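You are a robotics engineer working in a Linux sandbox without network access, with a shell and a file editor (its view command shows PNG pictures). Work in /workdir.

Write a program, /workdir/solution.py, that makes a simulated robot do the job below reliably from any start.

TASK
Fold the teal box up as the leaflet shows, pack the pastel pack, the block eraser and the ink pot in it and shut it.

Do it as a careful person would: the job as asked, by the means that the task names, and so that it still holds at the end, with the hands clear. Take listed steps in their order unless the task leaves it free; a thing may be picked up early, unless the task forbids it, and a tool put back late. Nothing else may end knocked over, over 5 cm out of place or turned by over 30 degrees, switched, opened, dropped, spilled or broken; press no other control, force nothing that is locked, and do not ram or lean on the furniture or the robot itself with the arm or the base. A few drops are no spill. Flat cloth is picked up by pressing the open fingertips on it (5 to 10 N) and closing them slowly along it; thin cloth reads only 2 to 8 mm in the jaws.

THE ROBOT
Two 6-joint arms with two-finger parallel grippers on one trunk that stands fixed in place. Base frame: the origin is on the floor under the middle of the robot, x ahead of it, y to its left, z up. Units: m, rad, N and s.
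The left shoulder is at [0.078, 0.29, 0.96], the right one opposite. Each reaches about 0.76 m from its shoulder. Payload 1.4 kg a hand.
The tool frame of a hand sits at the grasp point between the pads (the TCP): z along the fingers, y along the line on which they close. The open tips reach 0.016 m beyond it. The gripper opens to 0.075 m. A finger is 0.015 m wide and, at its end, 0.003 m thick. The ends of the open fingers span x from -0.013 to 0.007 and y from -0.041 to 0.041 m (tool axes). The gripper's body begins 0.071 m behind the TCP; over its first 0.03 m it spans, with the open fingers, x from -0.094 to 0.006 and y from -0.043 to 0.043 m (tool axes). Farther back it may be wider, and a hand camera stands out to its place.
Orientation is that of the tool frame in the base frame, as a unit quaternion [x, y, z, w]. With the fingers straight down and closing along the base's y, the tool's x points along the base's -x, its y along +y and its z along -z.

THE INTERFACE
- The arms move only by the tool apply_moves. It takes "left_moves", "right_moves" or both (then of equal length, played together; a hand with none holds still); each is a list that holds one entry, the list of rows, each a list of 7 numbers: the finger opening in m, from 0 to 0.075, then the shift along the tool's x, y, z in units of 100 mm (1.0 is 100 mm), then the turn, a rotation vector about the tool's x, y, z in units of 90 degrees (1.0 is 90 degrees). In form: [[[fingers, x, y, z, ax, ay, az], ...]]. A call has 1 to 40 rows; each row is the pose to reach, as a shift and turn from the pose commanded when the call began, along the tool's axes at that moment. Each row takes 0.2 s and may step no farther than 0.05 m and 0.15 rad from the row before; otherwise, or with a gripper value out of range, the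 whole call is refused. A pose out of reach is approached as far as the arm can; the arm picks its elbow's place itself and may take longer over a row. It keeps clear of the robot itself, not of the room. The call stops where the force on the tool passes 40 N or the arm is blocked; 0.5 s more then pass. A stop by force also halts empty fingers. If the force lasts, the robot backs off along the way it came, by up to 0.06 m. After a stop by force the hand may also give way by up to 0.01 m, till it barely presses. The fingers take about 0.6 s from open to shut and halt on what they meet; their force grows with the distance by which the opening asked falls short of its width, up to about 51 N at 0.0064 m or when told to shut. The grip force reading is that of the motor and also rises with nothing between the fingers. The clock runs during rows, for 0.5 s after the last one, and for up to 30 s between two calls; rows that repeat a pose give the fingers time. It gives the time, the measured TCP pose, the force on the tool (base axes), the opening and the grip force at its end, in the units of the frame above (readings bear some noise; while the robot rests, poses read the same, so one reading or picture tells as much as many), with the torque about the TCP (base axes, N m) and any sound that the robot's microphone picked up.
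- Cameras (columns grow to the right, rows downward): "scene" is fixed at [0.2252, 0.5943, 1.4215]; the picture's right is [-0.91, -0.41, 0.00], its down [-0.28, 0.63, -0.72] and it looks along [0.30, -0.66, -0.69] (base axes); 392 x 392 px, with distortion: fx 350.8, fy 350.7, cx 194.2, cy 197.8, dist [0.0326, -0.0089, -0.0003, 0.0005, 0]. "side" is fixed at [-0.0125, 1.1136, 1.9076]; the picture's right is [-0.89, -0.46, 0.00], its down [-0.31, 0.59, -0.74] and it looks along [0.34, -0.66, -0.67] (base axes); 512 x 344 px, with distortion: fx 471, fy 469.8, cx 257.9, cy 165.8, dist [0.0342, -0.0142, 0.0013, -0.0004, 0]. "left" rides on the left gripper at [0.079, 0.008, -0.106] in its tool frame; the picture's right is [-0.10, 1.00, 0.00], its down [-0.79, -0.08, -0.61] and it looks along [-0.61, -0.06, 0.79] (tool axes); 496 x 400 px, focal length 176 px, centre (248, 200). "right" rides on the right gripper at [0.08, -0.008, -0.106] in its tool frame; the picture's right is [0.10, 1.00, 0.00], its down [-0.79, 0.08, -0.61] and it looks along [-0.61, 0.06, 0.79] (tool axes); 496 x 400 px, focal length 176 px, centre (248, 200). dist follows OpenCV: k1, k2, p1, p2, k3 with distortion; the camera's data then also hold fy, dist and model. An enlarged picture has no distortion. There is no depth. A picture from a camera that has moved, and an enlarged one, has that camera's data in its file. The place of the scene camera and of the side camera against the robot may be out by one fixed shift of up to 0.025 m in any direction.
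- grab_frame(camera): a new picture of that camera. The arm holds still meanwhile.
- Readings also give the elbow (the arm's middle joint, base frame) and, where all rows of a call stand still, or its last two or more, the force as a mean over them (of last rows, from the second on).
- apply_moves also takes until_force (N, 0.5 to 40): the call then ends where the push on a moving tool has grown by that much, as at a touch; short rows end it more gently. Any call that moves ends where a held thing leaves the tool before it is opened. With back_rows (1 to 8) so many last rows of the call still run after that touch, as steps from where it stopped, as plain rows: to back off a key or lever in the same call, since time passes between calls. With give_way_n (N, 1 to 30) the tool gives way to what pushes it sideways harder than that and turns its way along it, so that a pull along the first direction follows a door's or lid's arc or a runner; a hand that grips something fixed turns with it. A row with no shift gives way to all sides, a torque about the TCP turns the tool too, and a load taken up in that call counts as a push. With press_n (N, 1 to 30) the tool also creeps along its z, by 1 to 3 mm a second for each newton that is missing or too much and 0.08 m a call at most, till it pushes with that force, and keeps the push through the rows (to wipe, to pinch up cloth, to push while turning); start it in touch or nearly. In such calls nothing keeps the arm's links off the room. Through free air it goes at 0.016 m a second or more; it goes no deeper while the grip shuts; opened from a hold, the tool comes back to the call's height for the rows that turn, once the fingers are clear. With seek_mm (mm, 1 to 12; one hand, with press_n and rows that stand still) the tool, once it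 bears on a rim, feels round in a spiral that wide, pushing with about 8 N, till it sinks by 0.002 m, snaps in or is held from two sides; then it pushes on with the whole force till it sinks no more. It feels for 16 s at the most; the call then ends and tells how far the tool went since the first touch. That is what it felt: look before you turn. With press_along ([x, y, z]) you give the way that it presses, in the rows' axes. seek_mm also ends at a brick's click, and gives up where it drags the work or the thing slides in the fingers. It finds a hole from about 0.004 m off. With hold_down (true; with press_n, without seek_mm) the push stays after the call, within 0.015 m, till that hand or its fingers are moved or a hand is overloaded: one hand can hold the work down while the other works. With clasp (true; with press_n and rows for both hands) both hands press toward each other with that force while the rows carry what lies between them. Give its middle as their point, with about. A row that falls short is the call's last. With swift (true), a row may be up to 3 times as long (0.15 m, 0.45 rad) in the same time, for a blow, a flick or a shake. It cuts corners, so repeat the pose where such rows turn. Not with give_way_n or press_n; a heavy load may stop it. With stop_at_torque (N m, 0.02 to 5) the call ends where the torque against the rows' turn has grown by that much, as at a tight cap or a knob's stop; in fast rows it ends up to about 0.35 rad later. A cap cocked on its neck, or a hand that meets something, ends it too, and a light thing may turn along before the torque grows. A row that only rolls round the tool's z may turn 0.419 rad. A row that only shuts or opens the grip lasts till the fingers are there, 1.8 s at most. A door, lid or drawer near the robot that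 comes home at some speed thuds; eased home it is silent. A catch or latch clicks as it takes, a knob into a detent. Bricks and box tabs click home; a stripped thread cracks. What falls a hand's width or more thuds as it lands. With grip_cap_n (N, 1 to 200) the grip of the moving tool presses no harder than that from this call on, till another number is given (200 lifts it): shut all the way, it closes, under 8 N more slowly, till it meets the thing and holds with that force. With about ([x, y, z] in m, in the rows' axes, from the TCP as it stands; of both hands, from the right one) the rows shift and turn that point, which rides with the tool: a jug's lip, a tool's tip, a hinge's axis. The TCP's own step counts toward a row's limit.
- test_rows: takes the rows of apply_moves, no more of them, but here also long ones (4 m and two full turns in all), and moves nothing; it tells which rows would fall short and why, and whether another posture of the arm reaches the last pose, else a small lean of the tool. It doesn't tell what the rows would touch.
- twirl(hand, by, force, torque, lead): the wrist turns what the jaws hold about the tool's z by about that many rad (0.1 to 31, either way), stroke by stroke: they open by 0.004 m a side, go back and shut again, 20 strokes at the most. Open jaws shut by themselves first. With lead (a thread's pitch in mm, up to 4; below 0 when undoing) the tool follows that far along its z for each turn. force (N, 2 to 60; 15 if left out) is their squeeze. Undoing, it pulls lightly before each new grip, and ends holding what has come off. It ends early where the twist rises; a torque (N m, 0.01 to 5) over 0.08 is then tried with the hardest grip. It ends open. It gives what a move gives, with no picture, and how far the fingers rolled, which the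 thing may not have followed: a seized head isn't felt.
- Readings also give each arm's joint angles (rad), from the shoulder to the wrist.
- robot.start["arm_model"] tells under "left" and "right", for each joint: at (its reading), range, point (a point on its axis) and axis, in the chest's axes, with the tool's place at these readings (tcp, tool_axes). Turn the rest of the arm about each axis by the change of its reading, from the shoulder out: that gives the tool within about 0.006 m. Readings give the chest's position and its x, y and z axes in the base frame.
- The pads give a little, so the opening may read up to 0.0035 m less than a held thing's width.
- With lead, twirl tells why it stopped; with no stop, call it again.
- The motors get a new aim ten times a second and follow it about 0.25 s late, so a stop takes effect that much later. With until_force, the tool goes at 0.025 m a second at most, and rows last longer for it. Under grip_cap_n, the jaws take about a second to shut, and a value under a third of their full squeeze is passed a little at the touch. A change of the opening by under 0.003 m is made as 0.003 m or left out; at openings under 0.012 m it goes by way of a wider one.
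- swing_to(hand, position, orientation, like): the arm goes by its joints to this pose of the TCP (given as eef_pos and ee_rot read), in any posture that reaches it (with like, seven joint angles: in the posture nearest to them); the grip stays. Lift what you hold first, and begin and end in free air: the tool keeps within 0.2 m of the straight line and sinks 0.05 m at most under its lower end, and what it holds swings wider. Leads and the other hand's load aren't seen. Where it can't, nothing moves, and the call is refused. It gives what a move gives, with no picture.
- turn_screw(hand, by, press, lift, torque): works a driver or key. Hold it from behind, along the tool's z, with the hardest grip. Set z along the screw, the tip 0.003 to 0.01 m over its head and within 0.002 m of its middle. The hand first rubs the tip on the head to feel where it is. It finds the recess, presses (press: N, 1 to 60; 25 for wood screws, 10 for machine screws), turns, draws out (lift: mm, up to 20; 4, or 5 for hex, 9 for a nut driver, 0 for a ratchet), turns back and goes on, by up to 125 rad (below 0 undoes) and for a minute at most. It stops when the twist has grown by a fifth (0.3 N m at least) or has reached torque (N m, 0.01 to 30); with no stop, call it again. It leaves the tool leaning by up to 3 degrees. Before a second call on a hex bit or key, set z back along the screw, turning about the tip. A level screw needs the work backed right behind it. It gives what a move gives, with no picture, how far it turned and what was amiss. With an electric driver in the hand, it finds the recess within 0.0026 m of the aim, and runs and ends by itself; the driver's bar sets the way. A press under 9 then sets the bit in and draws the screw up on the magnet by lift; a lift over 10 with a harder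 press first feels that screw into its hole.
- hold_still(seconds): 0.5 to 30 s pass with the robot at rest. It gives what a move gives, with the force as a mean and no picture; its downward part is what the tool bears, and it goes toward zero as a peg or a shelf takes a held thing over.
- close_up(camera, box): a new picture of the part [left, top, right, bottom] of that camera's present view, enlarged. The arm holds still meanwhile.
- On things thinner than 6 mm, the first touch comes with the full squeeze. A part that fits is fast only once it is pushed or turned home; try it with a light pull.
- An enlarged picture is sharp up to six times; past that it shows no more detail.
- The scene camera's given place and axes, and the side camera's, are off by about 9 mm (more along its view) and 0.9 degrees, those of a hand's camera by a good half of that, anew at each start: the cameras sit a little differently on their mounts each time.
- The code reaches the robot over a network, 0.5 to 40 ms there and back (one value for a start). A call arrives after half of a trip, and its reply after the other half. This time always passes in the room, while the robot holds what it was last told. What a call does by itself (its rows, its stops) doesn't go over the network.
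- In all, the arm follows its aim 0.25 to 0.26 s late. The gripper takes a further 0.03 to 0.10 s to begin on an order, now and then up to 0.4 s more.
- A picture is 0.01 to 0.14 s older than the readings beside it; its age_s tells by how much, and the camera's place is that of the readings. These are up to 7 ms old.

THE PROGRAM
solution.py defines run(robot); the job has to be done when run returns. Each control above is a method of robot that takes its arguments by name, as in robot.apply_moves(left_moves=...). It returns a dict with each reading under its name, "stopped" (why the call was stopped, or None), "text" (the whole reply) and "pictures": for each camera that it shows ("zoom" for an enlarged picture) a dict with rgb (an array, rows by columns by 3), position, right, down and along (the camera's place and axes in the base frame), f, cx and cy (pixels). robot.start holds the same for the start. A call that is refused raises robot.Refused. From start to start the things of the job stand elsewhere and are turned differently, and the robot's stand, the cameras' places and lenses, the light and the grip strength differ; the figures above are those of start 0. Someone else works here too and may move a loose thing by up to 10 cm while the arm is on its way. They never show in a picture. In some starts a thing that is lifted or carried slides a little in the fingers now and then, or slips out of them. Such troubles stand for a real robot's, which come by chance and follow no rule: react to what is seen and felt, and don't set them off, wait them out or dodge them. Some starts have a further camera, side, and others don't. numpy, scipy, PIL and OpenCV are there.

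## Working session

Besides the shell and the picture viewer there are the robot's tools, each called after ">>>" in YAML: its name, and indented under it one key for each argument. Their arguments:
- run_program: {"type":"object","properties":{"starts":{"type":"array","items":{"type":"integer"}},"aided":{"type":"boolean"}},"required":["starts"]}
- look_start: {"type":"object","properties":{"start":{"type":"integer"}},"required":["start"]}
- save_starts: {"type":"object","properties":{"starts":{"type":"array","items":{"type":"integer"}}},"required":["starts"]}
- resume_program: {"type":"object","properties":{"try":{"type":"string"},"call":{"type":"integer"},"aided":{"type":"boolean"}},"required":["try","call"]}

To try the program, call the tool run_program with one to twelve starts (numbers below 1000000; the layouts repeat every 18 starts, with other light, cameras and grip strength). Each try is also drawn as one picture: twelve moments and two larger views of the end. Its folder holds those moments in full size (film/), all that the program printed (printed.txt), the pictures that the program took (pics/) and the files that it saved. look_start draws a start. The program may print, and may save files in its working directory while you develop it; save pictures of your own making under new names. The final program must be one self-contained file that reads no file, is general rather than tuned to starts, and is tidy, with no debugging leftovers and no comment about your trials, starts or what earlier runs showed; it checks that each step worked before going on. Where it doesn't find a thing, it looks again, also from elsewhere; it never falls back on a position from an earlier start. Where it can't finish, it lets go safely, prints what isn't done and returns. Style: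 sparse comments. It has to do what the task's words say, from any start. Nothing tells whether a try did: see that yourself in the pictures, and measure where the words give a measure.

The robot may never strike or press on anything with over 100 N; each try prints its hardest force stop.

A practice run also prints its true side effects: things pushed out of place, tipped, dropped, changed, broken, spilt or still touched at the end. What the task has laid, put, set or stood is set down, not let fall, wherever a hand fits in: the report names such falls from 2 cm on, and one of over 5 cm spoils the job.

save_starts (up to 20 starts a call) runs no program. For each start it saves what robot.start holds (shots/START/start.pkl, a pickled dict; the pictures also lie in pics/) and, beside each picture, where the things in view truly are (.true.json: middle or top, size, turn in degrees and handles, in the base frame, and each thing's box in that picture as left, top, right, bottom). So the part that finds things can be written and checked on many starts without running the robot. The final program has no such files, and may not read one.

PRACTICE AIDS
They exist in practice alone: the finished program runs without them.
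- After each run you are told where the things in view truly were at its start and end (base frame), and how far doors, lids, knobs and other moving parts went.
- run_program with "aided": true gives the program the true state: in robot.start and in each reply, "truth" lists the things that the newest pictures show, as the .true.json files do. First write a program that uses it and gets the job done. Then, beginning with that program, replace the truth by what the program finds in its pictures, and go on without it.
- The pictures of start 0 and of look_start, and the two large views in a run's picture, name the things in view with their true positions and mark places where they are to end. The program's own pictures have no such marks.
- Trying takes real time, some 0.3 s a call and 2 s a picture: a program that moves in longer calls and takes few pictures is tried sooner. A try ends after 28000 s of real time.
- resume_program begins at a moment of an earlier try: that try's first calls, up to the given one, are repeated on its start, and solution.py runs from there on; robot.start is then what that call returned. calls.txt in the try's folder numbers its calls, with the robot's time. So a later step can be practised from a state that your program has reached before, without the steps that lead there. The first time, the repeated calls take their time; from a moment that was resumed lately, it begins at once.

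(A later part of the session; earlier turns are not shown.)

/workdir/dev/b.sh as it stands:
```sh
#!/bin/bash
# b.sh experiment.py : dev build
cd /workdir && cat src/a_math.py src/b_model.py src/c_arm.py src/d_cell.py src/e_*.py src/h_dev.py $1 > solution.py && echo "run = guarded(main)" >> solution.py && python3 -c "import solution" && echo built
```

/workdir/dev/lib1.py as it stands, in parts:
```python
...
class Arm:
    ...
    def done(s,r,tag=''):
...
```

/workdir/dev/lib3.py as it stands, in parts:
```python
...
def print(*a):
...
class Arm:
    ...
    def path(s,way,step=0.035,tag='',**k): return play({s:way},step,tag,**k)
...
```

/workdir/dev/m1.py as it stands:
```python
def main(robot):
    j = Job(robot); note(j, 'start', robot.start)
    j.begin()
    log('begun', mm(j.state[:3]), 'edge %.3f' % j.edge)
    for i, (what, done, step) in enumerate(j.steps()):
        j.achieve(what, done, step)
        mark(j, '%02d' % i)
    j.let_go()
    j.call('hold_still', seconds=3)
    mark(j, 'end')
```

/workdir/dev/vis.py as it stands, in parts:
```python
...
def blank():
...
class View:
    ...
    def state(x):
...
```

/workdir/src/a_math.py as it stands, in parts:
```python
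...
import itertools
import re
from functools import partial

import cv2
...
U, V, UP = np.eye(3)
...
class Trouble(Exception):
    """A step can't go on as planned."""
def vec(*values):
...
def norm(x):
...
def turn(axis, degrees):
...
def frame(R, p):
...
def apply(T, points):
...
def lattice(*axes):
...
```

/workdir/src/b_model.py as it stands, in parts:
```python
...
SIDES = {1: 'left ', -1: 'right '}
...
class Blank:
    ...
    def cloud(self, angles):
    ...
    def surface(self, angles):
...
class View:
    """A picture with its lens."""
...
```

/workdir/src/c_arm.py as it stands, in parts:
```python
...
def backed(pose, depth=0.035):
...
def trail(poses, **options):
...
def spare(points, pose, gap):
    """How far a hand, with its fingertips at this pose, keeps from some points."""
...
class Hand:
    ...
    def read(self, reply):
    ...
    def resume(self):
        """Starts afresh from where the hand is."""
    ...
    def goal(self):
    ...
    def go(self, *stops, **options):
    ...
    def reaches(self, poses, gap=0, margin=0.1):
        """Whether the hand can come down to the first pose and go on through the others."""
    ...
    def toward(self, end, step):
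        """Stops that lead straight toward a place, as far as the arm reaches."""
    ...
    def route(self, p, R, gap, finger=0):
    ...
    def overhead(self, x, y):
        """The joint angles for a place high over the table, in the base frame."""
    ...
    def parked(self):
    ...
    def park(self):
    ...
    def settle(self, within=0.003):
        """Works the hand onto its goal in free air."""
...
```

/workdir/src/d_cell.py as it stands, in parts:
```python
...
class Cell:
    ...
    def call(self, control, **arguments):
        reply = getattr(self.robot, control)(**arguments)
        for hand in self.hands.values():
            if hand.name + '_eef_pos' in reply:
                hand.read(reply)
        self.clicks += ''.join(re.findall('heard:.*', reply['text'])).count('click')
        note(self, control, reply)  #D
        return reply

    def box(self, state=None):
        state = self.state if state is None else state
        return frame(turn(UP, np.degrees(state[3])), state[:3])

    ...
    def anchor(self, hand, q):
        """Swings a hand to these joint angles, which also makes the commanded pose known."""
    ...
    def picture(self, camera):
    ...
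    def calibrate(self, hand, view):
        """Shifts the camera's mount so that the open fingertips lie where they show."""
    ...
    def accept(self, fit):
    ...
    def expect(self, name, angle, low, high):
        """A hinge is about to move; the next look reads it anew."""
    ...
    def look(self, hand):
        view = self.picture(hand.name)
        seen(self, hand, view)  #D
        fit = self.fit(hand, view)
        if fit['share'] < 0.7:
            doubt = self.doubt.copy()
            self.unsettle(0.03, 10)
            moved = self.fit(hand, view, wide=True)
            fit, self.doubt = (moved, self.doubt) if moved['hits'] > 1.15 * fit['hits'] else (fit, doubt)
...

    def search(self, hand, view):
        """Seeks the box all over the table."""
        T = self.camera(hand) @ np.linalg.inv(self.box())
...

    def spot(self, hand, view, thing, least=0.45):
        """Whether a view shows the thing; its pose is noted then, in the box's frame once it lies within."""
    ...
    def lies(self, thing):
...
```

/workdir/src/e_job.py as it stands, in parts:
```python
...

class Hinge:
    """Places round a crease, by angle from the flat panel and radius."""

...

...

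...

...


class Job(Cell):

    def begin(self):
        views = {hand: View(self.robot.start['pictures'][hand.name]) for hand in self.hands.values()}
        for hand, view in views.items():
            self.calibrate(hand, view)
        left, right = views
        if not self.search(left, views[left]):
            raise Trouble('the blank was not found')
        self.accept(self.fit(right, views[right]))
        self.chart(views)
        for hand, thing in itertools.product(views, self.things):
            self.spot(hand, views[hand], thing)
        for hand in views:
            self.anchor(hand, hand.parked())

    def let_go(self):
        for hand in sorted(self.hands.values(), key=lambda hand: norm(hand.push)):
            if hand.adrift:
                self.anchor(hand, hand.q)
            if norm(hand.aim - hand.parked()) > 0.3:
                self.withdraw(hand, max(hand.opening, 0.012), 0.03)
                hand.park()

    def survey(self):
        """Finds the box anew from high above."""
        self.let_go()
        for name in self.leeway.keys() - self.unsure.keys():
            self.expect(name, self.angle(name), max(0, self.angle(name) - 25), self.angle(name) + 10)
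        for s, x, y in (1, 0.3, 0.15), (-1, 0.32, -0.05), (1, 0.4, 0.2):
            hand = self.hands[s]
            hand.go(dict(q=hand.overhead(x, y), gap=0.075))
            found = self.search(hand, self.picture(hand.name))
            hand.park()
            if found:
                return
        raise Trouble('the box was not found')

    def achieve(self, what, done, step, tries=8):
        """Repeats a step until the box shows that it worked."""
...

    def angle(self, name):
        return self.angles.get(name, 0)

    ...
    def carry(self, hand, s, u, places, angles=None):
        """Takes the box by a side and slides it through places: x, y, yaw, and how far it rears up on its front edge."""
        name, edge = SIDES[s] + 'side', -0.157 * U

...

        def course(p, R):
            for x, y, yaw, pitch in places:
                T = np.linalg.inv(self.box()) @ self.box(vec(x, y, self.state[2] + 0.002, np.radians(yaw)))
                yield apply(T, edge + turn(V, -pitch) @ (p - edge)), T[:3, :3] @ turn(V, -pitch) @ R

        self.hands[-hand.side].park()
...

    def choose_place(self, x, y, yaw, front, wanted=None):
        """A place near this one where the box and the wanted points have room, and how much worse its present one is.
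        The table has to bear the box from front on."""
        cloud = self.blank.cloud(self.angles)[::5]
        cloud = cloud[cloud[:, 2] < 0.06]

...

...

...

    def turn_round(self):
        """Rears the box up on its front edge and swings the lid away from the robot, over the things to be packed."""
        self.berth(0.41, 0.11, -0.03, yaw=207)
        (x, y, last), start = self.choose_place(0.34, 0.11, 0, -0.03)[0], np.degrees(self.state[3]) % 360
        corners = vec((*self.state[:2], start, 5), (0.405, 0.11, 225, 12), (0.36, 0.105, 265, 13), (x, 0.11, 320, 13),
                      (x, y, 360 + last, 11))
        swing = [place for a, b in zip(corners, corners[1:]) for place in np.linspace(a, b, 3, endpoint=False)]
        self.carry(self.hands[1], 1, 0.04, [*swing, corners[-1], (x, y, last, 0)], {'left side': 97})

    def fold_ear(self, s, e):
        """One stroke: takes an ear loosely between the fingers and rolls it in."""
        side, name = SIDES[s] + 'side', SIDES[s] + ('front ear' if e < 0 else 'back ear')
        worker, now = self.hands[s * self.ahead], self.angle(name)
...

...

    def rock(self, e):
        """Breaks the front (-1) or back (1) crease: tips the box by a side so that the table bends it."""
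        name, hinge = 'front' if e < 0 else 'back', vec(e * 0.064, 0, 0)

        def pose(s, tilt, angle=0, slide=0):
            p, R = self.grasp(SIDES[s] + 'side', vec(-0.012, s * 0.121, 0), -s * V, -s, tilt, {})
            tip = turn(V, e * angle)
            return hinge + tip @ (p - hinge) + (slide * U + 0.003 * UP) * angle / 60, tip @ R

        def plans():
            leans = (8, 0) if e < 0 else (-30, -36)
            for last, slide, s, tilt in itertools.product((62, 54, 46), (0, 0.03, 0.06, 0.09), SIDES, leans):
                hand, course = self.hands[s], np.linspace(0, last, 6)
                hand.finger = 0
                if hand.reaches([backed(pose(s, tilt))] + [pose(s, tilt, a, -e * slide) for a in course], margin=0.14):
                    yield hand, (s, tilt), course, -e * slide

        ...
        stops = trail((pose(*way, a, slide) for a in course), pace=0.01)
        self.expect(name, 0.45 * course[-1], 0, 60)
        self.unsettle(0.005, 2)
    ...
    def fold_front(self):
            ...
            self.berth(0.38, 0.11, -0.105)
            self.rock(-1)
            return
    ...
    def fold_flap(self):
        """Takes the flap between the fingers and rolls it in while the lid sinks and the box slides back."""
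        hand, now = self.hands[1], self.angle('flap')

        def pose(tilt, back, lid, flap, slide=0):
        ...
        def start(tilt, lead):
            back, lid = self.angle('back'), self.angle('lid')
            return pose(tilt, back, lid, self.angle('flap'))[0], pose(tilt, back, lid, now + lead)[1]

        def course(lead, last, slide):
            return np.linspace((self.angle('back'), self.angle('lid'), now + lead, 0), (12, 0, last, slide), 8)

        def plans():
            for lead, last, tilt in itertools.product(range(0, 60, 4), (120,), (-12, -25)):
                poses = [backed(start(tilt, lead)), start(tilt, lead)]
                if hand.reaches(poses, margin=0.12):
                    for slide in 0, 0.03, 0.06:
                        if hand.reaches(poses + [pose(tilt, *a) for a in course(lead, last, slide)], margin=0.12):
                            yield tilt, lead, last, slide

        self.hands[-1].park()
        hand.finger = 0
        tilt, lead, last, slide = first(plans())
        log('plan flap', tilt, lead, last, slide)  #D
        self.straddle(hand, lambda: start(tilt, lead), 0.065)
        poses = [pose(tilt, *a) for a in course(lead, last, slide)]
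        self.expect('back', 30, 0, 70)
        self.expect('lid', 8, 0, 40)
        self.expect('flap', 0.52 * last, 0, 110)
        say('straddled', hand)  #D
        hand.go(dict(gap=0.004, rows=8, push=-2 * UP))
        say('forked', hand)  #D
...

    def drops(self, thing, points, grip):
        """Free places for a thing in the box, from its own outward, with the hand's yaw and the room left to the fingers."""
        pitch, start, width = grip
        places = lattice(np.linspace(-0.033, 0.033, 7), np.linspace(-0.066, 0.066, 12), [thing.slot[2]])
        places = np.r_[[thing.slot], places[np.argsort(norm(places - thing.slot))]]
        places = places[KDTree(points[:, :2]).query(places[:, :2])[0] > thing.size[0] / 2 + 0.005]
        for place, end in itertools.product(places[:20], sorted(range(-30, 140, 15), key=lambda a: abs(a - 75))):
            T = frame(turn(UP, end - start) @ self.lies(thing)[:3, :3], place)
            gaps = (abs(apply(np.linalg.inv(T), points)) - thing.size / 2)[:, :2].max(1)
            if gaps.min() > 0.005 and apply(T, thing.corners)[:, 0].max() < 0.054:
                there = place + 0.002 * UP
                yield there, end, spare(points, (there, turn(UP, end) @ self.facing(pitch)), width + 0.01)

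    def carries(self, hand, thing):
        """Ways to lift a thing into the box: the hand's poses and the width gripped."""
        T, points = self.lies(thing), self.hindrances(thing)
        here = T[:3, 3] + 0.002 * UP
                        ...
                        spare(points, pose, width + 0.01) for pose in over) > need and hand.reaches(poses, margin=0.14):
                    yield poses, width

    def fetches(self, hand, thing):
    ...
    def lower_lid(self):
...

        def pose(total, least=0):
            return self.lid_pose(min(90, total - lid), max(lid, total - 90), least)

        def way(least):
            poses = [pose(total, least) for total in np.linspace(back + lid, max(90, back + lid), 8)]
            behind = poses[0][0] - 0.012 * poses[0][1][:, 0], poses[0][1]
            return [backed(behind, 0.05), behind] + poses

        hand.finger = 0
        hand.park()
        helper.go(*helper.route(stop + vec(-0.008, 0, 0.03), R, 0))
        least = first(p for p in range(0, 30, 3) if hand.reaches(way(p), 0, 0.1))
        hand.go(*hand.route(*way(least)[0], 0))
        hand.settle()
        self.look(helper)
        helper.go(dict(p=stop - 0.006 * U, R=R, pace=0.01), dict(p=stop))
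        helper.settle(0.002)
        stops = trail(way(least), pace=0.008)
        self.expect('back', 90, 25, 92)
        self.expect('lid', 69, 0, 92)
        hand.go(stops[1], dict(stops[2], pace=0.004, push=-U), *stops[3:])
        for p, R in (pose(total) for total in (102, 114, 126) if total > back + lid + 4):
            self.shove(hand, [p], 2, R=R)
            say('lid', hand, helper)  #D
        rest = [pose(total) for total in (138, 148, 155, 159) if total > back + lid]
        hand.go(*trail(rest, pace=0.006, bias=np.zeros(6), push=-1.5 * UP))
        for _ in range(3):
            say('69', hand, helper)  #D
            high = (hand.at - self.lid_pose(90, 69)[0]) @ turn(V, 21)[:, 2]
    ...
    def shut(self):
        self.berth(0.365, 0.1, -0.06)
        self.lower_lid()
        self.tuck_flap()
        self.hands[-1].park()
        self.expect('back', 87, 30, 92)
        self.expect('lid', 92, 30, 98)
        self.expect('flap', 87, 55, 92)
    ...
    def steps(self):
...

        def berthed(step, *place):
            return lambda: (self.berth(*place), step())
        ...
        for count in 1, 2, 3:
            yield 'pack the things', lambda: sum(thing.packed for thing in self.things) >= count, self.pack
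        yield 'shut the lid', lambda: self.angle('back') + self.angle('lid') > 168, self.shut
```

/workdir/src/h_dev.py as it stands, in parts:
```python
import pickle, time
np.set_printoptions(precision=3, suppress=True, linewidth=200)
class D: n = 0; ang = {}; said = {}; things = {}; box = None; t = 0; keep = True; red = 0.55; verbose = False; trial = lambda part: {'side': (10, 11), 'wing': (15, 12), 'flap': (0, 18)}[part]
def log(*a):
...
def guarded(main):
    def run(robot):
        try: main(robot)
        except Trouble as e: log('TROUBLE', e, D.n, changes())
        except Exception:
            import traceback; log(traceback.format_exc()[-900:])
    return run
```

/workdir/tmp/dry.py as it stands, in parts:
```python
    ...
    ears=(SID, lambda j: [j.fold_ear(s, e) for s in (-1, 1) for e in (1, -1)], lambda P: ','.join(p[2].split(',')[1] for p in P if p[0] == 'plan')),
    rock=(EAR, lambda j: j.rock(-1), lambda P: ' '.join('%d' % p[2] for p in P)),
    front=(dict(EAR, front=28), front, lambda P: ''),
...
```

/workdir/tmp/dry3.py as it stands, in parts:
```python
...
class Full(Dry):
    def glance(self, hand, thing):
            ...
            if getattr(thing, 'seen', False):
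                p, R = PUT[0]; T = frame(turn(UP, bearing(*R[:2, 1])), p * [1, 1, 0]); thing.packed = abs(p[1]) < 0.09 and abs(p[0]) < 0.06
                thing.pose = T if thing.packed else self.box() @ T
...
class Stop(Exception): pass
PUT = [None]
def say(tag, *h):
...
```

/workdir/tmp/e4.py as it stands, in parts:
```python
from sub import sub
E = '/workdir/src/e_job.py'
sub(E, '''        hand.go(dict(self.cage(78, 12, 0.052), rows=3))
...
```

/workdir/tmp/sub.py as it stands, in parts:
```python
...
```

View /workdir/tmp/v.png

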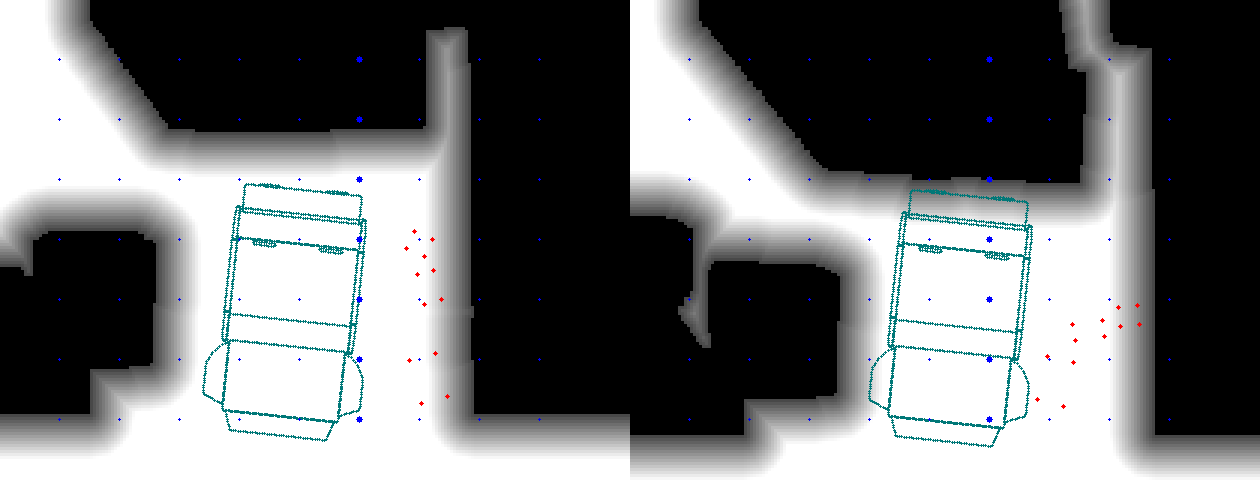

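```bash
cd /workdir && python3 - <<'EOF'
import sys; sys.path.insert(0,'tmp')
from sub import sub
s = open('src/e_job.py').read()
a, b = s.index("    def turn_round(self"), s.index("    def fold_ear(self")
s = s[:a] + '''    def turn_round(self):
        """Rears the box up on its front edge and swings the lid away from the robot, over the things to be packed."""
        self.berth(0.41, 0.11, -0.03, yaw=207)
        start, last = np.degrees(self.state[3]) % 360, self.choose_place(0.34, 0.11, 360, -0.03)[0]
        swing = [(*self.choose_place(np.interp(yaw, (225, 265, 320), (0.405, 0.36, last[0])), 0.11, yaw, -0.03, rear=13)[0], 13)
                 for yaw in range(345, int(start) + 10, -15)]
        log('swing', *(mm(p[:2]) + '/%d' % p[2] for p in swing[::-1]), mm(last[:2]))  #D
        places = [(*self.state[:2], start, 5), *swing[::-1], (*last, 11), (*last, 0)]
        self.carry(self.hands[1], 1, 0.04, places, {'left side': 97})

''' + s[b:]
open('src/e_job.py', 'w').write(s)
sub('src/e_job.py',
"def choose_place(self, x, y, yaw, front, wanted=None):", "def choose_place(self, x, y, yaw, front, wanted=None, rear=0):",
"cloud = self.blank.cloud(self.angles)[::5]\n", "cloud = apply(reared(rear), self.blank.cloud(self.angles)[::5])\n",
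"name, edge = SIDES[s] + 'side', -0.157 * U", "name = SIDES[s] + 'side'",
"""            for x, y, yaw, pitch in places:
                T = np.linalg.inv(self.box()) @ self.box(vec(x, y, self.state[2] + 0.002, np.radians(yaw)))
                yield apply(T, edge + turn(V, -pitch) @ (p - edge)), T[:3, :3] @ turn(V, -pitch) @ R
""", """            for x, y, yaw, rear in places:
                T = np.linalg.inv(self.box()) @ self.box(vec(x, y, self.state[2] + 0.002, np.radians(yaw))) @ reared(rear)
                yield apply(T, p), T[:3, :3] @ R
""",
"""class Hinge:""", """def reared(degrees):
    \"\"\"Tips the flat blank about its front edge.\"\"\"
    R, edge = turn(V, -degrees), -0.157 * U
    return frame(R, edge - R @ edge)


class Hinge:""")
EOF
dev/b.sh dev/m1.py; cd tmp; time python3 dry3.py "(8,12)" v
```

```text
built
== 8 edge 0.195
    the left side 73/99 berth 430,110 174.0 gain 0.130
   n the lid away 99/85 berth 410,140 207.0 gain 0.090; 405,110/225 388,110/240 371,110/255 358,110/270 353,110/285 347,110/300 342,110/315 340,110/330 340,110/345 340,110
   right back ear 27/72 berth 365,110 0.0 gain 0.025;  0,150 (80, 1, 0)
   ight front ear 55/10  20,150 (80, -1, -12)
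    left back ear 13/56  0,125 (80, -1, 0);  91,150 (80, 1, 0)
   left front ear 20/31  0,100 (80, -1, 12);  57,150 (80, 1, 0)
   the front wall 28/16 (-1, 8) 62.0 0.06; berth 385,110 0.0 gain 0.020; 0
    the left wing 67/49 berth 312,90 0.0 gain 0.081
    the back wall 17/6 (5, 56)
   ld in the flap 38/15 -25 48 120 0
   ack the things 99/9 berth 365,100 0.0 gain 0.056; pastel pack 6 45 15/8 -255/8 11,-54
   ack the things 99/80 block eraser 6 28 14/4 -30/4 0,18
   ack the things 99/99 ink pot 6 32 65/20 90/20 -11,66
== 12 edge 0.160
   the right side 73/99 berth 420,50 174.0 gain 0.026
   n the lid away 99/98 berth 410,110 201.0 gain 0.090; 405,60/225 388,50/240 371,70/255 357,80/270 349,60/285 341,60/300 333,60/315 330,80/330 330,100/345 330,110
   right back ear 23/43  0,150 (80, 1, 0)
   ight front ear 32/6  0,55 (80, 1, 0);  71,150 (80, -1, 0)
    left back ear 10/33  0,125 (80, -1, 0);  91,150 (80, 1, 0)
   left front ear 16/19  0,100 (80, -1, 12);  77,150 (80, 1, 0)
   the front wall 16/2 (-1, 8) 62.0 0.09; -12
    the left wing 67/51 berth 312,70 0.0 gain 0.026
    the back wall 17/15 berth 320,100 0.0 gain 0.021; (5, 56)
   ld in the flap 38/33 -25 48 120 0
   ack the things 99/6 berth 365,100 0.0 gain 0.045; pastel pack 6 45 -13/4 90/4 0,-46
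   ack the things 99/68 block eraser 6 28 -262/8 0/8 -11,30
   ack the things 99/63 ink pot 6 32 6/20 90/20 -11,66
real	0m33.597s
user	0m33.731s
sys	0m0.060s
```

```bash
cd /workdir/tmp && cat > t13.py <<'EOF'
from dry import *
for back in 34, 42:
  for x in 0.325, 0.34, 0.355, 0.37, 0.385:
    row = []
    for y in 0.07, 0.10, 0.14, 0.19:
        j = dry(x, y, 0, **dict(FLA, back=back, lid=0, flap=64)); hand = j.hands[1]; pts = np.r_[j.blank.cloud(j.angles), j.blank.surface(j.angles)]
        out = []
        for c in 0.012, 0.02, 0.028:
            def way(least):
                poses = [j.lid_pose(t, 0, least) for t in np.linspace(back, 90, 8)]
                behind = poses[0][0] - c * poses[0][1][:, 0], poses[0][1]
                return [backed(behind, 0.05), behind] + poses
            l = next((p for p in range(0, 45, 3) if hand.reaches(way(p), 0, 0.1)), None)
            out.append('--' if l is None else '%d:%d' % (l, 1e3 * min(spare(pts, p, 0) for p in way(l)[:2])))
        r, P = attempt(j, lambda j: (j.lower_lid(), j.tuck_flap()))
        row.append('%-30s' % (' '.join(out) + ' ' + r))
    print(back, x, *row, flush=True)
EOF
python3 t13.py
```

```text
34 0.325 6:11 6:15 9:15 24/2            3:12 6:15 6:15 24/2            3:12 6:15 6:15 24/2            3:12 6:15 6:15 24/2           
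34 0.34 9:10 9:15 12:15 24/2           6:11 9:15 12:15 24/3           6:11 9:15 9:15 24/2            6:11 9:15 9:15 24/2           
34 0.355 12:8 15:15 15:15 24/11         9:10 12:15 15:15 24/11         9:10 12:15 12:15 24/11         9:10 12:15 12:15 24/11        
34 0.37 15:7 18:13 21:15 24/23         15:7 18:13 18:15 24/23         12:8 15:15 18:15 24/22         12:8 15:15 18:15 24/21        
34 0.385 21:3 21:11 24:15 24/27         18:5 21:11 24:15 24/28         18:5 18:13 21:15 24/28         15:7 18:13 21:15 24/28        
42 0.325 3:13 6:15 6:15 24/2            3:13 3:16 6:15 24/2            3:13 3:16 6:15 24/2            3:13 3:16 6:15 24/2           
42 0.34 6:13 9:15 9:15 24/2            6:13 6:15 9:15 24/3            6:13 6:15 9:15 24/2            6:13 6:15 9:15 24/2           
42 0.355 9:12 12:15 15:15 24/11         9:12 9:15 12:15 24/11          9:12 9:15 12:15 24/11          9:12 9:15 12:15 24/11         
42 0.37 12:12 15:15 18:15 24/23        12:12 15:15 15:15 24/23        12:12 12:15 15:15 24/22        12:12 12:15 15:15 24/21       
42 0.385 18:9 18:15 21:15 24/27         15:11 18:15 21:15 24/28        15:11 15:15 18:15 24/28        15:11 15:15 18:15 24/28       
```

```bash
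cd /workdir && python3 - <<'EOF'
import sys; sys.path.insert(0,'tmp')
from sub import sub
sub('src/e_job.py',
"""        back, lid = self.angle('back'), self.angle('lid')

        def pose(total, least=0):
            return self.lid_pose(min(90, total - lid), max(lid, total - 90), least)

        def way(least):
            poses = [pose(total, least) for total in np.linspace(back + lid, max(90, back + lid), 8)]
            behind = poses[0][0] - 0.012 * poses[0][1][:, 0], poses[0][1]
            return [backed(behind, 0.05), behind] + poses

        hand.finger = 0
        hand.park()
        helper.go(*helper.route(stop + vec(-0.008, 0, 0.03), R, 0))
        least = first(p for p in range(0, 30, 3) if hand.reaches(way(p), 0, 0.1))
        hand.go(*hand.route(*way(least)[0], 0))
        hand.settle()
        self.look(helper)
        helper.go(dict(p=stop - 0.006 * U, R=R, pace=0.01), dict(p=stop))
        helper.settle(0.002)
        stops = trail(way(least), pace=0.008)
        self.expect('back', 90, 25, 92)
        self.expect('lid', 69, 0, 92)
        hand.go(stops[1], dict(stops[2], pace=0.004, push=-U), *stops[3:])
        for p, R in (pose(total) for total in (102, 114, 126) if total > back + lid + 4):
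""", """
        def pose(total, least=0):
            return self.lid_pose(min(90, total - lid), max(lid, total - 90), least)

        def ways():
            for least in range(0, 36, 3):
                poses = [pose(total, least) for total in np.linspace(back + lid, max(90, back + lid), 8)]
                behind = poses[0][0] - 0.028 * poses[0][1][:, 0], poses[0][1]
                if hand.reaches([backed(behind, 0.05), behind] + poses):
                    yield [backed(behind, 0.05), behind] + poses

        hand.finger = 0
        self.let_go()
        back, lid = self.angle('back'), self.angle('lid')
        hand.go(*hand.route(*first(ways())[0], 0))
        hand.settle()
        self.look(hand)
        helper.go(*helper.route(stop + vec(-0.008, 0, 0.03), R, 0))
        self.look(helper)
        helper.go(dict(p=stop - 0.006 * U, R=R, pace=0.01), dict(p=stop))
        helper.settle(0.002)
        back, lid = self.angle('back'), self.angle('lid')
        stops = trail(first(ways()), pace=0.008)
        self.expect('back', 90, 25, 92)
        self.expect('lid', 69, 0, 92)
        hand.go(*stops[:2], dict(stops[2], pace=0.005, push=-U), *stops[3:])
        for p, R in (pose(total) for total in (102, 114, 126) if total > back + lid + 4):
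""",
"""        self.berth(0.365, 0.1, -0.06)
        self.lower_lid()""", """        self.berth(0.36, 0.1, -0.06)
        self.lower_lid()""",
"""        self.expect('back', 87, 30, 92)
        self.expect('lid', 92, 30, 98)""", """        self.expect('back', 87, 25, 92)
        self.expect('lid', 92, 0, 98)""")
EOF
grep -n "finger" src/e_job.py | head -40; sed -n '/def let_go/,/def survey/p' src/e_job.py
```

```text
112:        """Presses the box down at a spot with shut fingertips, leaning out of the other hand's way."""
116:        hand.finger = 0
141:        """Leads a fingertip round a hinge through these angles, against a panel's face."""
161:        worker.finger = worker.side
197:        """The pose of fingertips that reach along a panel to a spot on it, one on each face."""
203:        """Brings the open fingers over a panel's edge. pose() gives their place from the newest estimate."""
226:        hand.finger = 0
245:    def finger_room(self, s, part):
286:        """One stroke: takes an ear loosely between the fingers and rolls it in."""
290:        worker.finger = 0
335:                hand.finger = 0
363:            hand.finger = 0
389:        """Where a finger bears on the inner wall's outer face."""
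392:    def push_front(self, finger, gap):
393:        """Gets one finger of the left hand before the slanting front wall and pushes it upright."""
394:        hand, blade = self.hands[1], 0.004 * (finger > 0)
396:        out, hand.finger = turn(V, max(0, sum(map(self.angle, ROLL)) - 90)) @ -U, finger
400:        hand.go(*hand.route(self.rim() + 0.018 * out + 0.03 * UP, R, gap, finger))
417:        """Rolls the inner wall over the ears with the far finger and pinches it shut, low down so that it slides."""
452:        hand.finger = 0
486:        """Lifts the lid by its left wing, held so lightly that it turns between the fingers."""
497:        hand.finger = 0
515:        """Takes the flap between the fingers and rolls it in while the lid sinks and the box slides back."""
539:        hand.finger = 0
588:        """Free places for a thing in the box, from its own outward, with the hand's yaw and the room left to the fingers."""
621:        """Ways to slide a thing to a handier place: gripped if it is tall, else under the shut fingertips."""
697:            hand.finger = 0
701:        """The shut fingers' edge on the lid's corner, so aslant that it keeps the box down; at last their tip on the lid."""
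724:        hand.finger = 0
752:        """A stop for the right hand: its far finger on the lid, the near one before the flap."""
760:        hand.finger, behind = -1, vec(0.0715, -0.04, 0.028)
811:            self.berth(0.36 if self.ahead > 0 else 0.43, 0.11, -0.03, self.finger_room(s, 'side'))
815:        self.berth(0.312, 0.09, 0.005, self.finger_room(s, 'wing'))
827:            return max(0, 0.005 - self.room(apply(self.box(), self.finger_room(s, 'side')), 0.025).min()), -s * self.ahead
    def let_go(self):
        for hand in sorted(self.hands.values(), key=lambda hand: norm(hand.push)):
            if hand.adrift:
                self.anchor(hand, hand.q)
            if norm(hand.aim - hand.parked()) > 0.3:
                self.withdraw(hand, max(hand.opening, 0.012), 0.03)
                hand.park()

    def survey(self):
```

```bash
cd /workdir && python3 - <<'EOF'
import sys; sys.path.insert(0,'tmp')
from sub import sub
sub('src/a_math.py', "import re\n", "import re\nfrom contextlib import suppress\n")
sub('src/d_cell.py',
"""        reply = getattr(self.robot, control)(**arguments)
""", """        try:
            reply = getattr(self.robot, control)(**arguments)
        except self.robot.Refused as refusal:
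            self.halt(str(refusal))
""",
"""    def box(self, state=None):
""", """    def halt(self, why):
        for hand in self.hands.values():
            hand.resume()
            hand.adrift = True
        raise Trouble(why)

    def box(self, state=None):
""",
"""                for hand in self.hands.values():
                    hand.resume()
                    hand.adrift = True
                raise Trouble('a move was cut short')
""", """                self.halt('a move was cut short')
""",
"""    def search(self, hand, view):
""", """    def peek(self, hand):
        \"\"\"A look that counts only if it shows the box well.\"\"\"
        view = self.picture(hand.name)
        seen(self, hand, view)  #D
        fit = self.fit(hand, view)
        report(self, hand, view, fit)  #D
        if fit['hits'] > 60 and fit['share'] > 0.66:
            self.accept(fit)
        return view

    def search(self, hand, view):
""")
s = open('src/e_job.py').read()
a, b = s.index("    def begin(self"), s.index("    def survey(self")
s = s[:a] + '''    def begin(self):
        """Finds the fingertips, the blank and what lies round it; looks from other places if need be."""
        views = {hand: View(self.robot.start['pictures'][hand.name]) for hand in self.hands.values()}
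        unchecked, found = list(views), False
        for place in None, (0.35, 0.17), (0.3, 0.24), (0.4, 0.14):
            for hand in views if place else ():
                self.anchor(hand, hand.overhead(place[0], hand.side * place[1]))
            views = {hand: self.picture(hand.name) for hand in views} if place else views
            unchecked = [hand for hand in unchecked if not self.calibrate(hand, views[hand])]
            found = any(self.search(hand, view) for hand, view in views.items())
            if found and not unchecked:
                break
        if not found:
            raise Trouble('the blank was not found')
        fit = self.fit(self.hands[-1], views[self.hands[-1]])
        if fit['share'] > 0.5:
            self.accept(fit)
        self.chart(views)
        for hand, thing in itertools.product(views, self.things):
            self.spot(hand, views[hand], thing)
        for hand in views:
            self.anchor(hand, hand.parked())

    def let_go(self):
        """Sets down what a hand holds and takes both hands away."""
        for hand in sorted(self.hands.values(), key=lambda hand: norm(hand.push)):
            if hand.adrift:
                with suppress(Trouble):
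                    self.anchor(hand, hand.q)
            if hand.grip is not None and hand.opening > 0.024:
                with suppress(Trouble):
                    hand.go(*hand.toward(hand.goal[0] * [1, 1, 0] + 0.004 * UP, 0.006), until_force=12)
            if norm(hand.aim - hand.parked()) > 0.3:
                self.withdraw(hand, hand.opening + 0.01, 0.03)
                hand.park()

''' + s[b:]
a, b = s.index("    def achieve(self"), s.index("    def angle(self")
s = s[:a] + '''    def achieve(self, what, done, step, tries=10):
        """Repeats a step until the box shows that it worked."""
        self.setbacks, lost = 0, False
        for self.attempt in range(tries + 1):
            try:
                if lost:
                    self.survey()
                lost = False
                if done():
                    return
                if self.attempt < tries:
                    step()
            except (Trouble, np.linalg.LinAlgError) as trouble:
                print(f'Setback while trying to {what}: {trouble}.')
                say('!! %s: %s' % (what, trouble))  #D
                self.setbacks, lost = self.setbacks + 1, True
        raise Trouble('could not ' + what)

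''' + s[b:]
open('src/e_job.py', 'w').write(s)
sub('src/e_job.py',
"""        view = self.picture(hand.name)
        fit = self.fit(hand, view)
        report(self, hand, view, fit)  #D
        if fit['hits'] > 60 and fit['share'] > 0.7:
            self.accept(fit)
        thing.pose = None
""", """        view, thing.pose = self.peek(hand), None
""",
"""                    self.look(hand)
                    hand.go(*trail(way[-1:]))""", """                    self.peek(hand)
                    hand.go(*trail(way[-1:]))""",
"""        hand.settle()
        self.look(hand)
        helper.go(*helper.route""", """        hand.settle()
        self.peek(hand)
        helper.go(*helper.route""",
# flap
"""        hand, now = self.hands[1], self.angle('flap')
""", """        hand, now, last = self.hands[1], self.angle('flap'), 120
""",
"def course(lead, last, slide):", "def course(lead, slide):",
"for lead, last, tilt in itertools.product(range(0, 60, 4), (120,), (-12, -25)):", "for lead, tilt in itertools.product(range(0, 60, 4), (-12, -25)):",
"for a in course(lead, last, slide)], margin=0.12):", "for a in course(lead, slide)], margin=0.12):",
"yield tilt, lead, last, slide", "yield tilt, lead, slide",
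"tilt, lead, last, slide = first(plans())", "tilt, lead, slide = first(plans())",
"poses = [pose(tilt, *a) for a in course(lead, last, slide)]", "poses = [pose(tilt, *a) for a in course(lead, slide)]",
# rock
"""    def rock(self, e):
        \"\"\"Breaks the front (-1) or back (1) crease: tips the box by a side so that the table bends it.\"\"\"
        name, hinge = 'front' if e < 0 else 'back', vec(e * 0.064, 0, 0)
""", """    def rock(self):
        \"\"\"Breaks the front crease: tips the box by a side so that the table bends it.\"\"\"
        hinge = -0.064 * U
""",
"tip = turn(V, e * angle)", "tip = turn(V, -angle)",
"""            leans = (8, 0) if e < 0 else (-30, -36)
            for last, slide, s, tilt in itertools.product((62, 54, 46), (0, 0.03, 0.06, 0.09), SIDES, leans):""",
"""            for last, slide, s, tilt in itertools.product((62, 54, 46), (0, 0.03, 0.06, 0.09), SIDES, (8, 0)):""",
"[pose(s, tilt, a, -e * slide) for a in course]", "[pose(s, tilt, a, slide) for a in course]",
"yield hand, (s, tilt), course, -e * slide", "yield hand, (s, tilt), course, slide",
"self.expect(name, 0.45 * course[-1], 0, 60)", "self.expect('front', 0.45 * course[-1], 0, 60)",
"self.rock(-1)", "self.rock()")
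sub('tmp/dry.py', "j.rock(-1)", "j.rock()")
open('src/f_run.py', 'w').write('''

def run(robot):
    job, steps = Job(robot), []
    try:
        job.begin()
        steps = list(job.steps())
        while steps:
            job.achieve(*steps[0])
            mark(job, '%02d' % (16 - len(steps)))  #D
            steps.pop(0)
        print('The box is folded, packed and shut.')
    except Trouble as trouble:
        print(f'Stopped: {trouble}. Not done: {", ".join(dict.fromkeys(step[0] for step in steps)) or "all of the job"}.')
    finally:
        for _ in range(3):
            with suppress(Trouble):
                job.let_go()
''')
sub('src/e_job.py', "lambda: sum(thing.packed for thing in self.things) >= count, self.pack", "packed(count), self.pack",
"""        def berthed(step, *place):""", """        def packed(count):
            return lambda: sum(thing.packed for thing in self.things) >= count

        def berthed(step, *place):""")
open('dev/m1.py', 'w').write('''def main(robot):
    try: whole(robot)
    finally:
        r = robot.hold_still(seconds=3); note(None, 'hold_still', r); log('MARK end', D.n, 't%.0f' % D.t, {short(k): round(v) for k, v in D.ang.items() if abs(v) > 1})
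''')
sub('dev/b.sh', "src/e_*.py src/h_dev.py", "src/e_*.py src/f_run.py src/h_dev.py")
sub('src/h_dev.py', "import pickle, time\n", "import pickle, time\nwhole = run\n")
EOF
dev/b.sh dev/m1.py; cd tmp; time python3 dry3.py "(0,7,12,14,15,16,17)"
```

```text
built
== 0 edge 0.245Traceback (most recent call last):
  File "/workdir/tmp/dry3.py", line 39, in <module>
    try: j.achieve(what, done, step)
         ~~~~~~~~~^^^^^^^^^^^^^^^^^^
  File "/workdir/solution.py", line 1040, in achieve
    step()
    ~~~~^^
  File "/workdir/solution.py", line 1645, in pack
    self.take(*first((self.hands[s], thing) for s in (-1, 1) for thing in loose if any(self.handlings(self.hands[s], thing))))
    ~~~~~~~~~^^^^^^^^^^^^^^^^^^^^^^^^^^^^^^^^^^^^^^^^^^^^^^^^^^^^^^^^^^^^^^^^^^^^^^^^^^^^^^^^^^^^^^^^^^^^^^^^^^^^^^^^^^^^^^^^^
  File "/workdir/solution.py", line 1630, in take
    return self.transfer(hand, thing, poses, width)
           ~~~~~~~~~~~~~^^^^^^^^^^^^^^^^^^^^^^^^^^^
  File "/workdir/solution.py", line 1607, in transfer
    self.peek(hand)
    ~~~~~~~~~^^^^^^
  File "/workdir/solution.py", line 862, in peek
    view = self.picture(hand.name)
  File "/workdir/solution.py", line 737, in picture
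    return View(self.call('grab_frame', camera=camera)['pictures'][camera])
                ~~~~~~~~~~~~~~~~~~~~~~~~~~~~~~~~~~~~~~^^^^^^^^^^^^
KeyError: 'pictures'

real	0m10.502s
user	0m10.662s
sys	0m0.040s
```

```bash
cd /workdir/tmp && sed -i 's/^    def survey(self): raise Trouble(.survey.)/&\n    def peek(self, hand): pass/' dry.py && time python3 dry3.py "(0,7,12,14,15,16,17)" 2>&1 | cut -c1-170
```

```text
== 0 edge 0.245
   ack the things 99/38 berth 365,100 0.0 gain 0.056; pastel pack 6 45 54/0 75/0 0,-46
   ack the things 99/66 block eraser 6 28 -233/12 75/12 22,18
   ack the things 99/51 ink pot 3 32 22/33 22/33 45,-205; ink pot 6 32 22/4 0/4 -33,30
== 7 edge 0.195
   ack the things 99/6 berth 365,100 0.0 gain 0.056; pastel pack 6 45 15/4 90/4 0,-46
   ack the things 99/76 block eraser 6 28 55/8 0/8 -11,30
   ack the things 99/99 ink pot 6 32 56/20 90/20 -11,66
== 12 edge 0.160
   the front wall 16/2 (-1, 8) 62.0 0.09; -12
   ack the things 99/6 berth 365,100 0.0 gain 0.045; pastel pack 6 45 -13/4 90/4 0,-46
   ack the things 99/68 block eraser 6 28 -262/8 0/8 -11,30
   ack the things 99/63 ink pot 6 32 6/20 90/20 -11,66
== 14 edge 0.235
   ack the things 99/50 berth 365,160 0.0 gain 0.056; pastel pack 6 45 -257/12 75/12 0,-46
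   ack the things 99/99 block eraser 6 28 76/24 75/24 33,18
   ack the things 84/99 ink pot 6 32 28/24 90/24 -11,42
== 15 edge 0.190
   ack the things 99/38 berth 365,100 0.0 gain 0.056; pastel pack 6 45 14/0 75/0 0,-46
   ack the things 99/99 block eraser 6 28 31/12 75/12 22,18
   ack the things 85/37 ink pot 6 32 70/24 15/24 -17,54
== 16 edge 0.185
   ack the things 99/13 berth 365,100 0.0 gain 0.061; pastel pack 3 0 -59/0 -59/0 -65,-160; pastel pack 6 45 -59/0 75/0 0,-46
   ack the things 99/73 block eraser 6 28 -31/12 75/12 22,18
   ack the things 99/50 ink pot 6 32 -82/4 0/4 -33,30
== 17 edge 0.180
   ack the things 99/15 berth 365,100 0.0 gain 0.056; pastel pack 6 45 9/0 75/0 0,-46
   ack the things 99/99 block eraser 6 28 1/12 75/12 22,18
   ack the things 99/46 ink pot 6 32 53/4 0/4 -33,30
real	2m7.685s
user	2m7.746s
sys	0m0.095s
```

```bash
cd /workdir && python3 - <<'EOF'
import sys; sys.path.insert(0,'tmp')
from sub import sub
s = open('src/e_job.py').read()
a, b = s.index("    def drops(self"), s.index("    def carries(self")
s = s[:a] + '''    def drops(self, thing, points, grip):
        """The roomiest places in the box near a thing's own, with the hand's yaw and the room left to the fingers."""
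        (pitch, start, width), drops = grip, []
        places = lattice(np.linspace(-0.032, 0.032, 9), np.linspace(-0.064, 0.064, 17), [0.005])
        places = places[KDTree(points[:, :2]).query(places[:, :2])[0] > thing.size[0] / 2 + 0.005]
        for place, end in itertools.product(sorted(places, key=lambda p: norm(p - thing.slot))[:45], range(-30, 140, 15)):
            T = frame(turn(UP, end - start) @ self.lies(thing)[:3, :3], place)
            gap = min((abs(apply(np.linalg.inv(T), points)) - thing.size / 2)[:, :2].max(1).min(),
                      0.059 - apply(T, thing.corners)[:, 0].max())
            if gap > 0.005:
                room = spare(points, (place, turn(UP, end) @ self.facing(pitch)), width + 0.01)
                merit = min(gap, 0.014) + min(room, 0.007) - 0.15 * norm(place - thing.slot) - 2e-5 * abs(end - 75)
                drops.append((merit, place, end, room))
        return [drop[1:] for drop in sorted(drops, key=lambda drop: -drop[0])[:60]]

''' + s[b:]
open('src/e_job.py', 'w').write(s)
sub('src/e_job.py', "yield poses, width\n", "log('  drop', mm([room]))  #D\n                    yield poses, width\n")
EOF
dev/b.sh dev/m1.py; cd tmp; sed -i 's/T = frame(turn(UP, bearing(\*R\[:2, 1\])), p \* \[1, 1, 0\])/T = frame(turn(UP, bearing(*R[:2, 1]) - 90 * (WIDTH[0] == thing.size[1]) * 0), p * [1, 1, 0])/; s/^PUT = \[None\]/PUT = [None]; WIDTH = [0]/' dry3.py; time python3 dry3.py "(0,7,16,4)" 2>&1 | cut -c1-190
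```

```text
built
== 0 edge 0.245
   ack the things 99/38 berth 365,100 0.0 gain 0.056; 7; 16; pastel pack 6 45 54/0 90/0 0,-48
   ack the things 99/66 8; block eraser 6 28 -233/12 0/12 16,24
   ack the things 99/42 ink pot 3 32 22/33 22/33 45,-205; 6; ink pot 6 32 22/8 0/8 -32,40
== 7 edge 0.195
   ack the things 99/6 berth 365,100 0.0 gain 0.056; 15; pastel pack 6 45 15/4 90/4 0,-48
   ack the things 99/89 8; block eraser 6 28 55/12 0/12 16,24
   ack the things 99/55 6; ink pot 6 32 56/8 0/8 -32,40
== 16 edge 0.185
   ack the things 99/13 berth 365,100 0.0 gain 0.061; pastel pack 3 0 -59/0 -59/0 -65,-160; 16; pastel pack 6 45 -59/0 90/0 0,-48
   ack the things 99/73 8; block eraser 6 28 -31/12 0/12 16,24
   ack the things 99/41 6; ink pot 6 32 -82/8 0/8 -32,40
== 4 edge 0.320
   ack the things 99/55 berth 385,120 0.0 gain 0.221; 7; 8; pastel pack 6 45 -22/0 90/0 -8,-48
   ack the things 99/99 7; ink pot 6 32 26/32 -255/32 -16,56
   ack the things 99/60 block eraser 3 0 -232/39 -232/39 25,-225; 5; block eraser 6 28 -232/20 75/20 32,24
real	1m29.453s
user	1m29.571s
sys	0m0.052s
```

```bash
cd /workdir && python3 - <<'EOF'
import sys; sys.path.insert(0,'tmp')
from sub import sub
sub('src/e_job.py', """            gap = min((abs(apply(np.linalg.inv(T), points)) - thing.size / 2)[:, :2].max(1).min(),
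                      0.059 - apply(T, thing.corners)[:, 0].max())
            if gap > 0.005:
""", """            gap = (abs(apply(np.linalg.inv(T), points)) - thing.size / 2)[:, :2].max(1).min()
            if gap > 0.005 and apply(T, thing.corners)[:, 0].max() < 0.054:
""", "min(gap, 0.014) + min(room, 0.007) - 0.15 * norm", "min(gap, 0.012) + min(room, 0.006) - 0.3 * norm")
EOF
dev/b.sh dev/m1.py; cd tmp;  python3 dry3.py "(0,7,16,4,8,9)" 2>&1 | cut -c1-190
```

```text
built
== 0 edge 0.245
   ack the things 99/38 berth 365,100 0.0 gain 0.056; 7; 16; pastel pack 6 45 54/0 90/0 0,-48
   ack the things 99/66 9; block eraser 6 28 -233/12 75/12 24,24
   ack the things 99/70 ink pot 3 32 22/33 22/33 45,-205; 6; ink pot 6 32 22/0 -30/0 -24,32
== 7 edge 0.195
   ack the things 99/6 berth 365,100 0.0 gain 0.056; 15; pastel pack 6 45 15/4 90/4 0,-48
   ack the things 99/99 9; block eraser 6 28 55/12 75/12 24,24
   ack the things 99/82 6; ink pot 6 32 56/0 -30/0 -24,32
== 16 edge 0.185
   ack the things 99/13 berth 365,100 0.0 gain 0.061; pastel pack 3 0 -59/0 -59/0 -65,-160; 16; pastel pack 6 45 -59/0 90/0 0,-48
   ack the things 99/73 12; block eraser 6 28 -31/12 60/12 16,32
   ack the things 99/41 6; ink pot 6 32 -82/8 0/8 -32,40
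== 4 edge 0.320
   ack the things 99/55 berth 385,120 0.0 gain 0.221; 7; 8; pastel pack 6 45 -22/0 90/0 -8,-48
   ack the things 99/99 7; ink pot 6 32 26/32 -255/32 -16,56
   ack the things 99/60 block eraser 3 0 -232/39 -232/39 25,-225; 5; block eraser 6 28 -232/20 75/20 32,24
== 8 edge 0.195
   ack the things 99/12 berth 365,100 0.0 gain 0.056; pastel pack 3 0 -48/0 -48/0 -20,-160; 16; pastel pack 6 45 -48/0 90/0 0,-48
   ack the things 99/99 9; block eraser 6 28 14/12 75/12 24,24
   ack the things 99/67 6; ink pot 6 32 -25/0 -30/0 -24,32
== 9 edge 0.220
   ack the things 99/50 berth 365,100 0.0 gain 0.045; 7; 16; pastel pack 6 45 -245/0 90/0 0,-48
   ack the things 99/99 12; block eraser 6 28 52/12 60/12 16,32
   ack the things 99/51 6; ink pot 6 32 42/8 0/8 -32,40
```

```bash
cd /workdir && dev/b.sh dev/m1.py && cp -r src tmp/src_bak_063
```

```text
built
```

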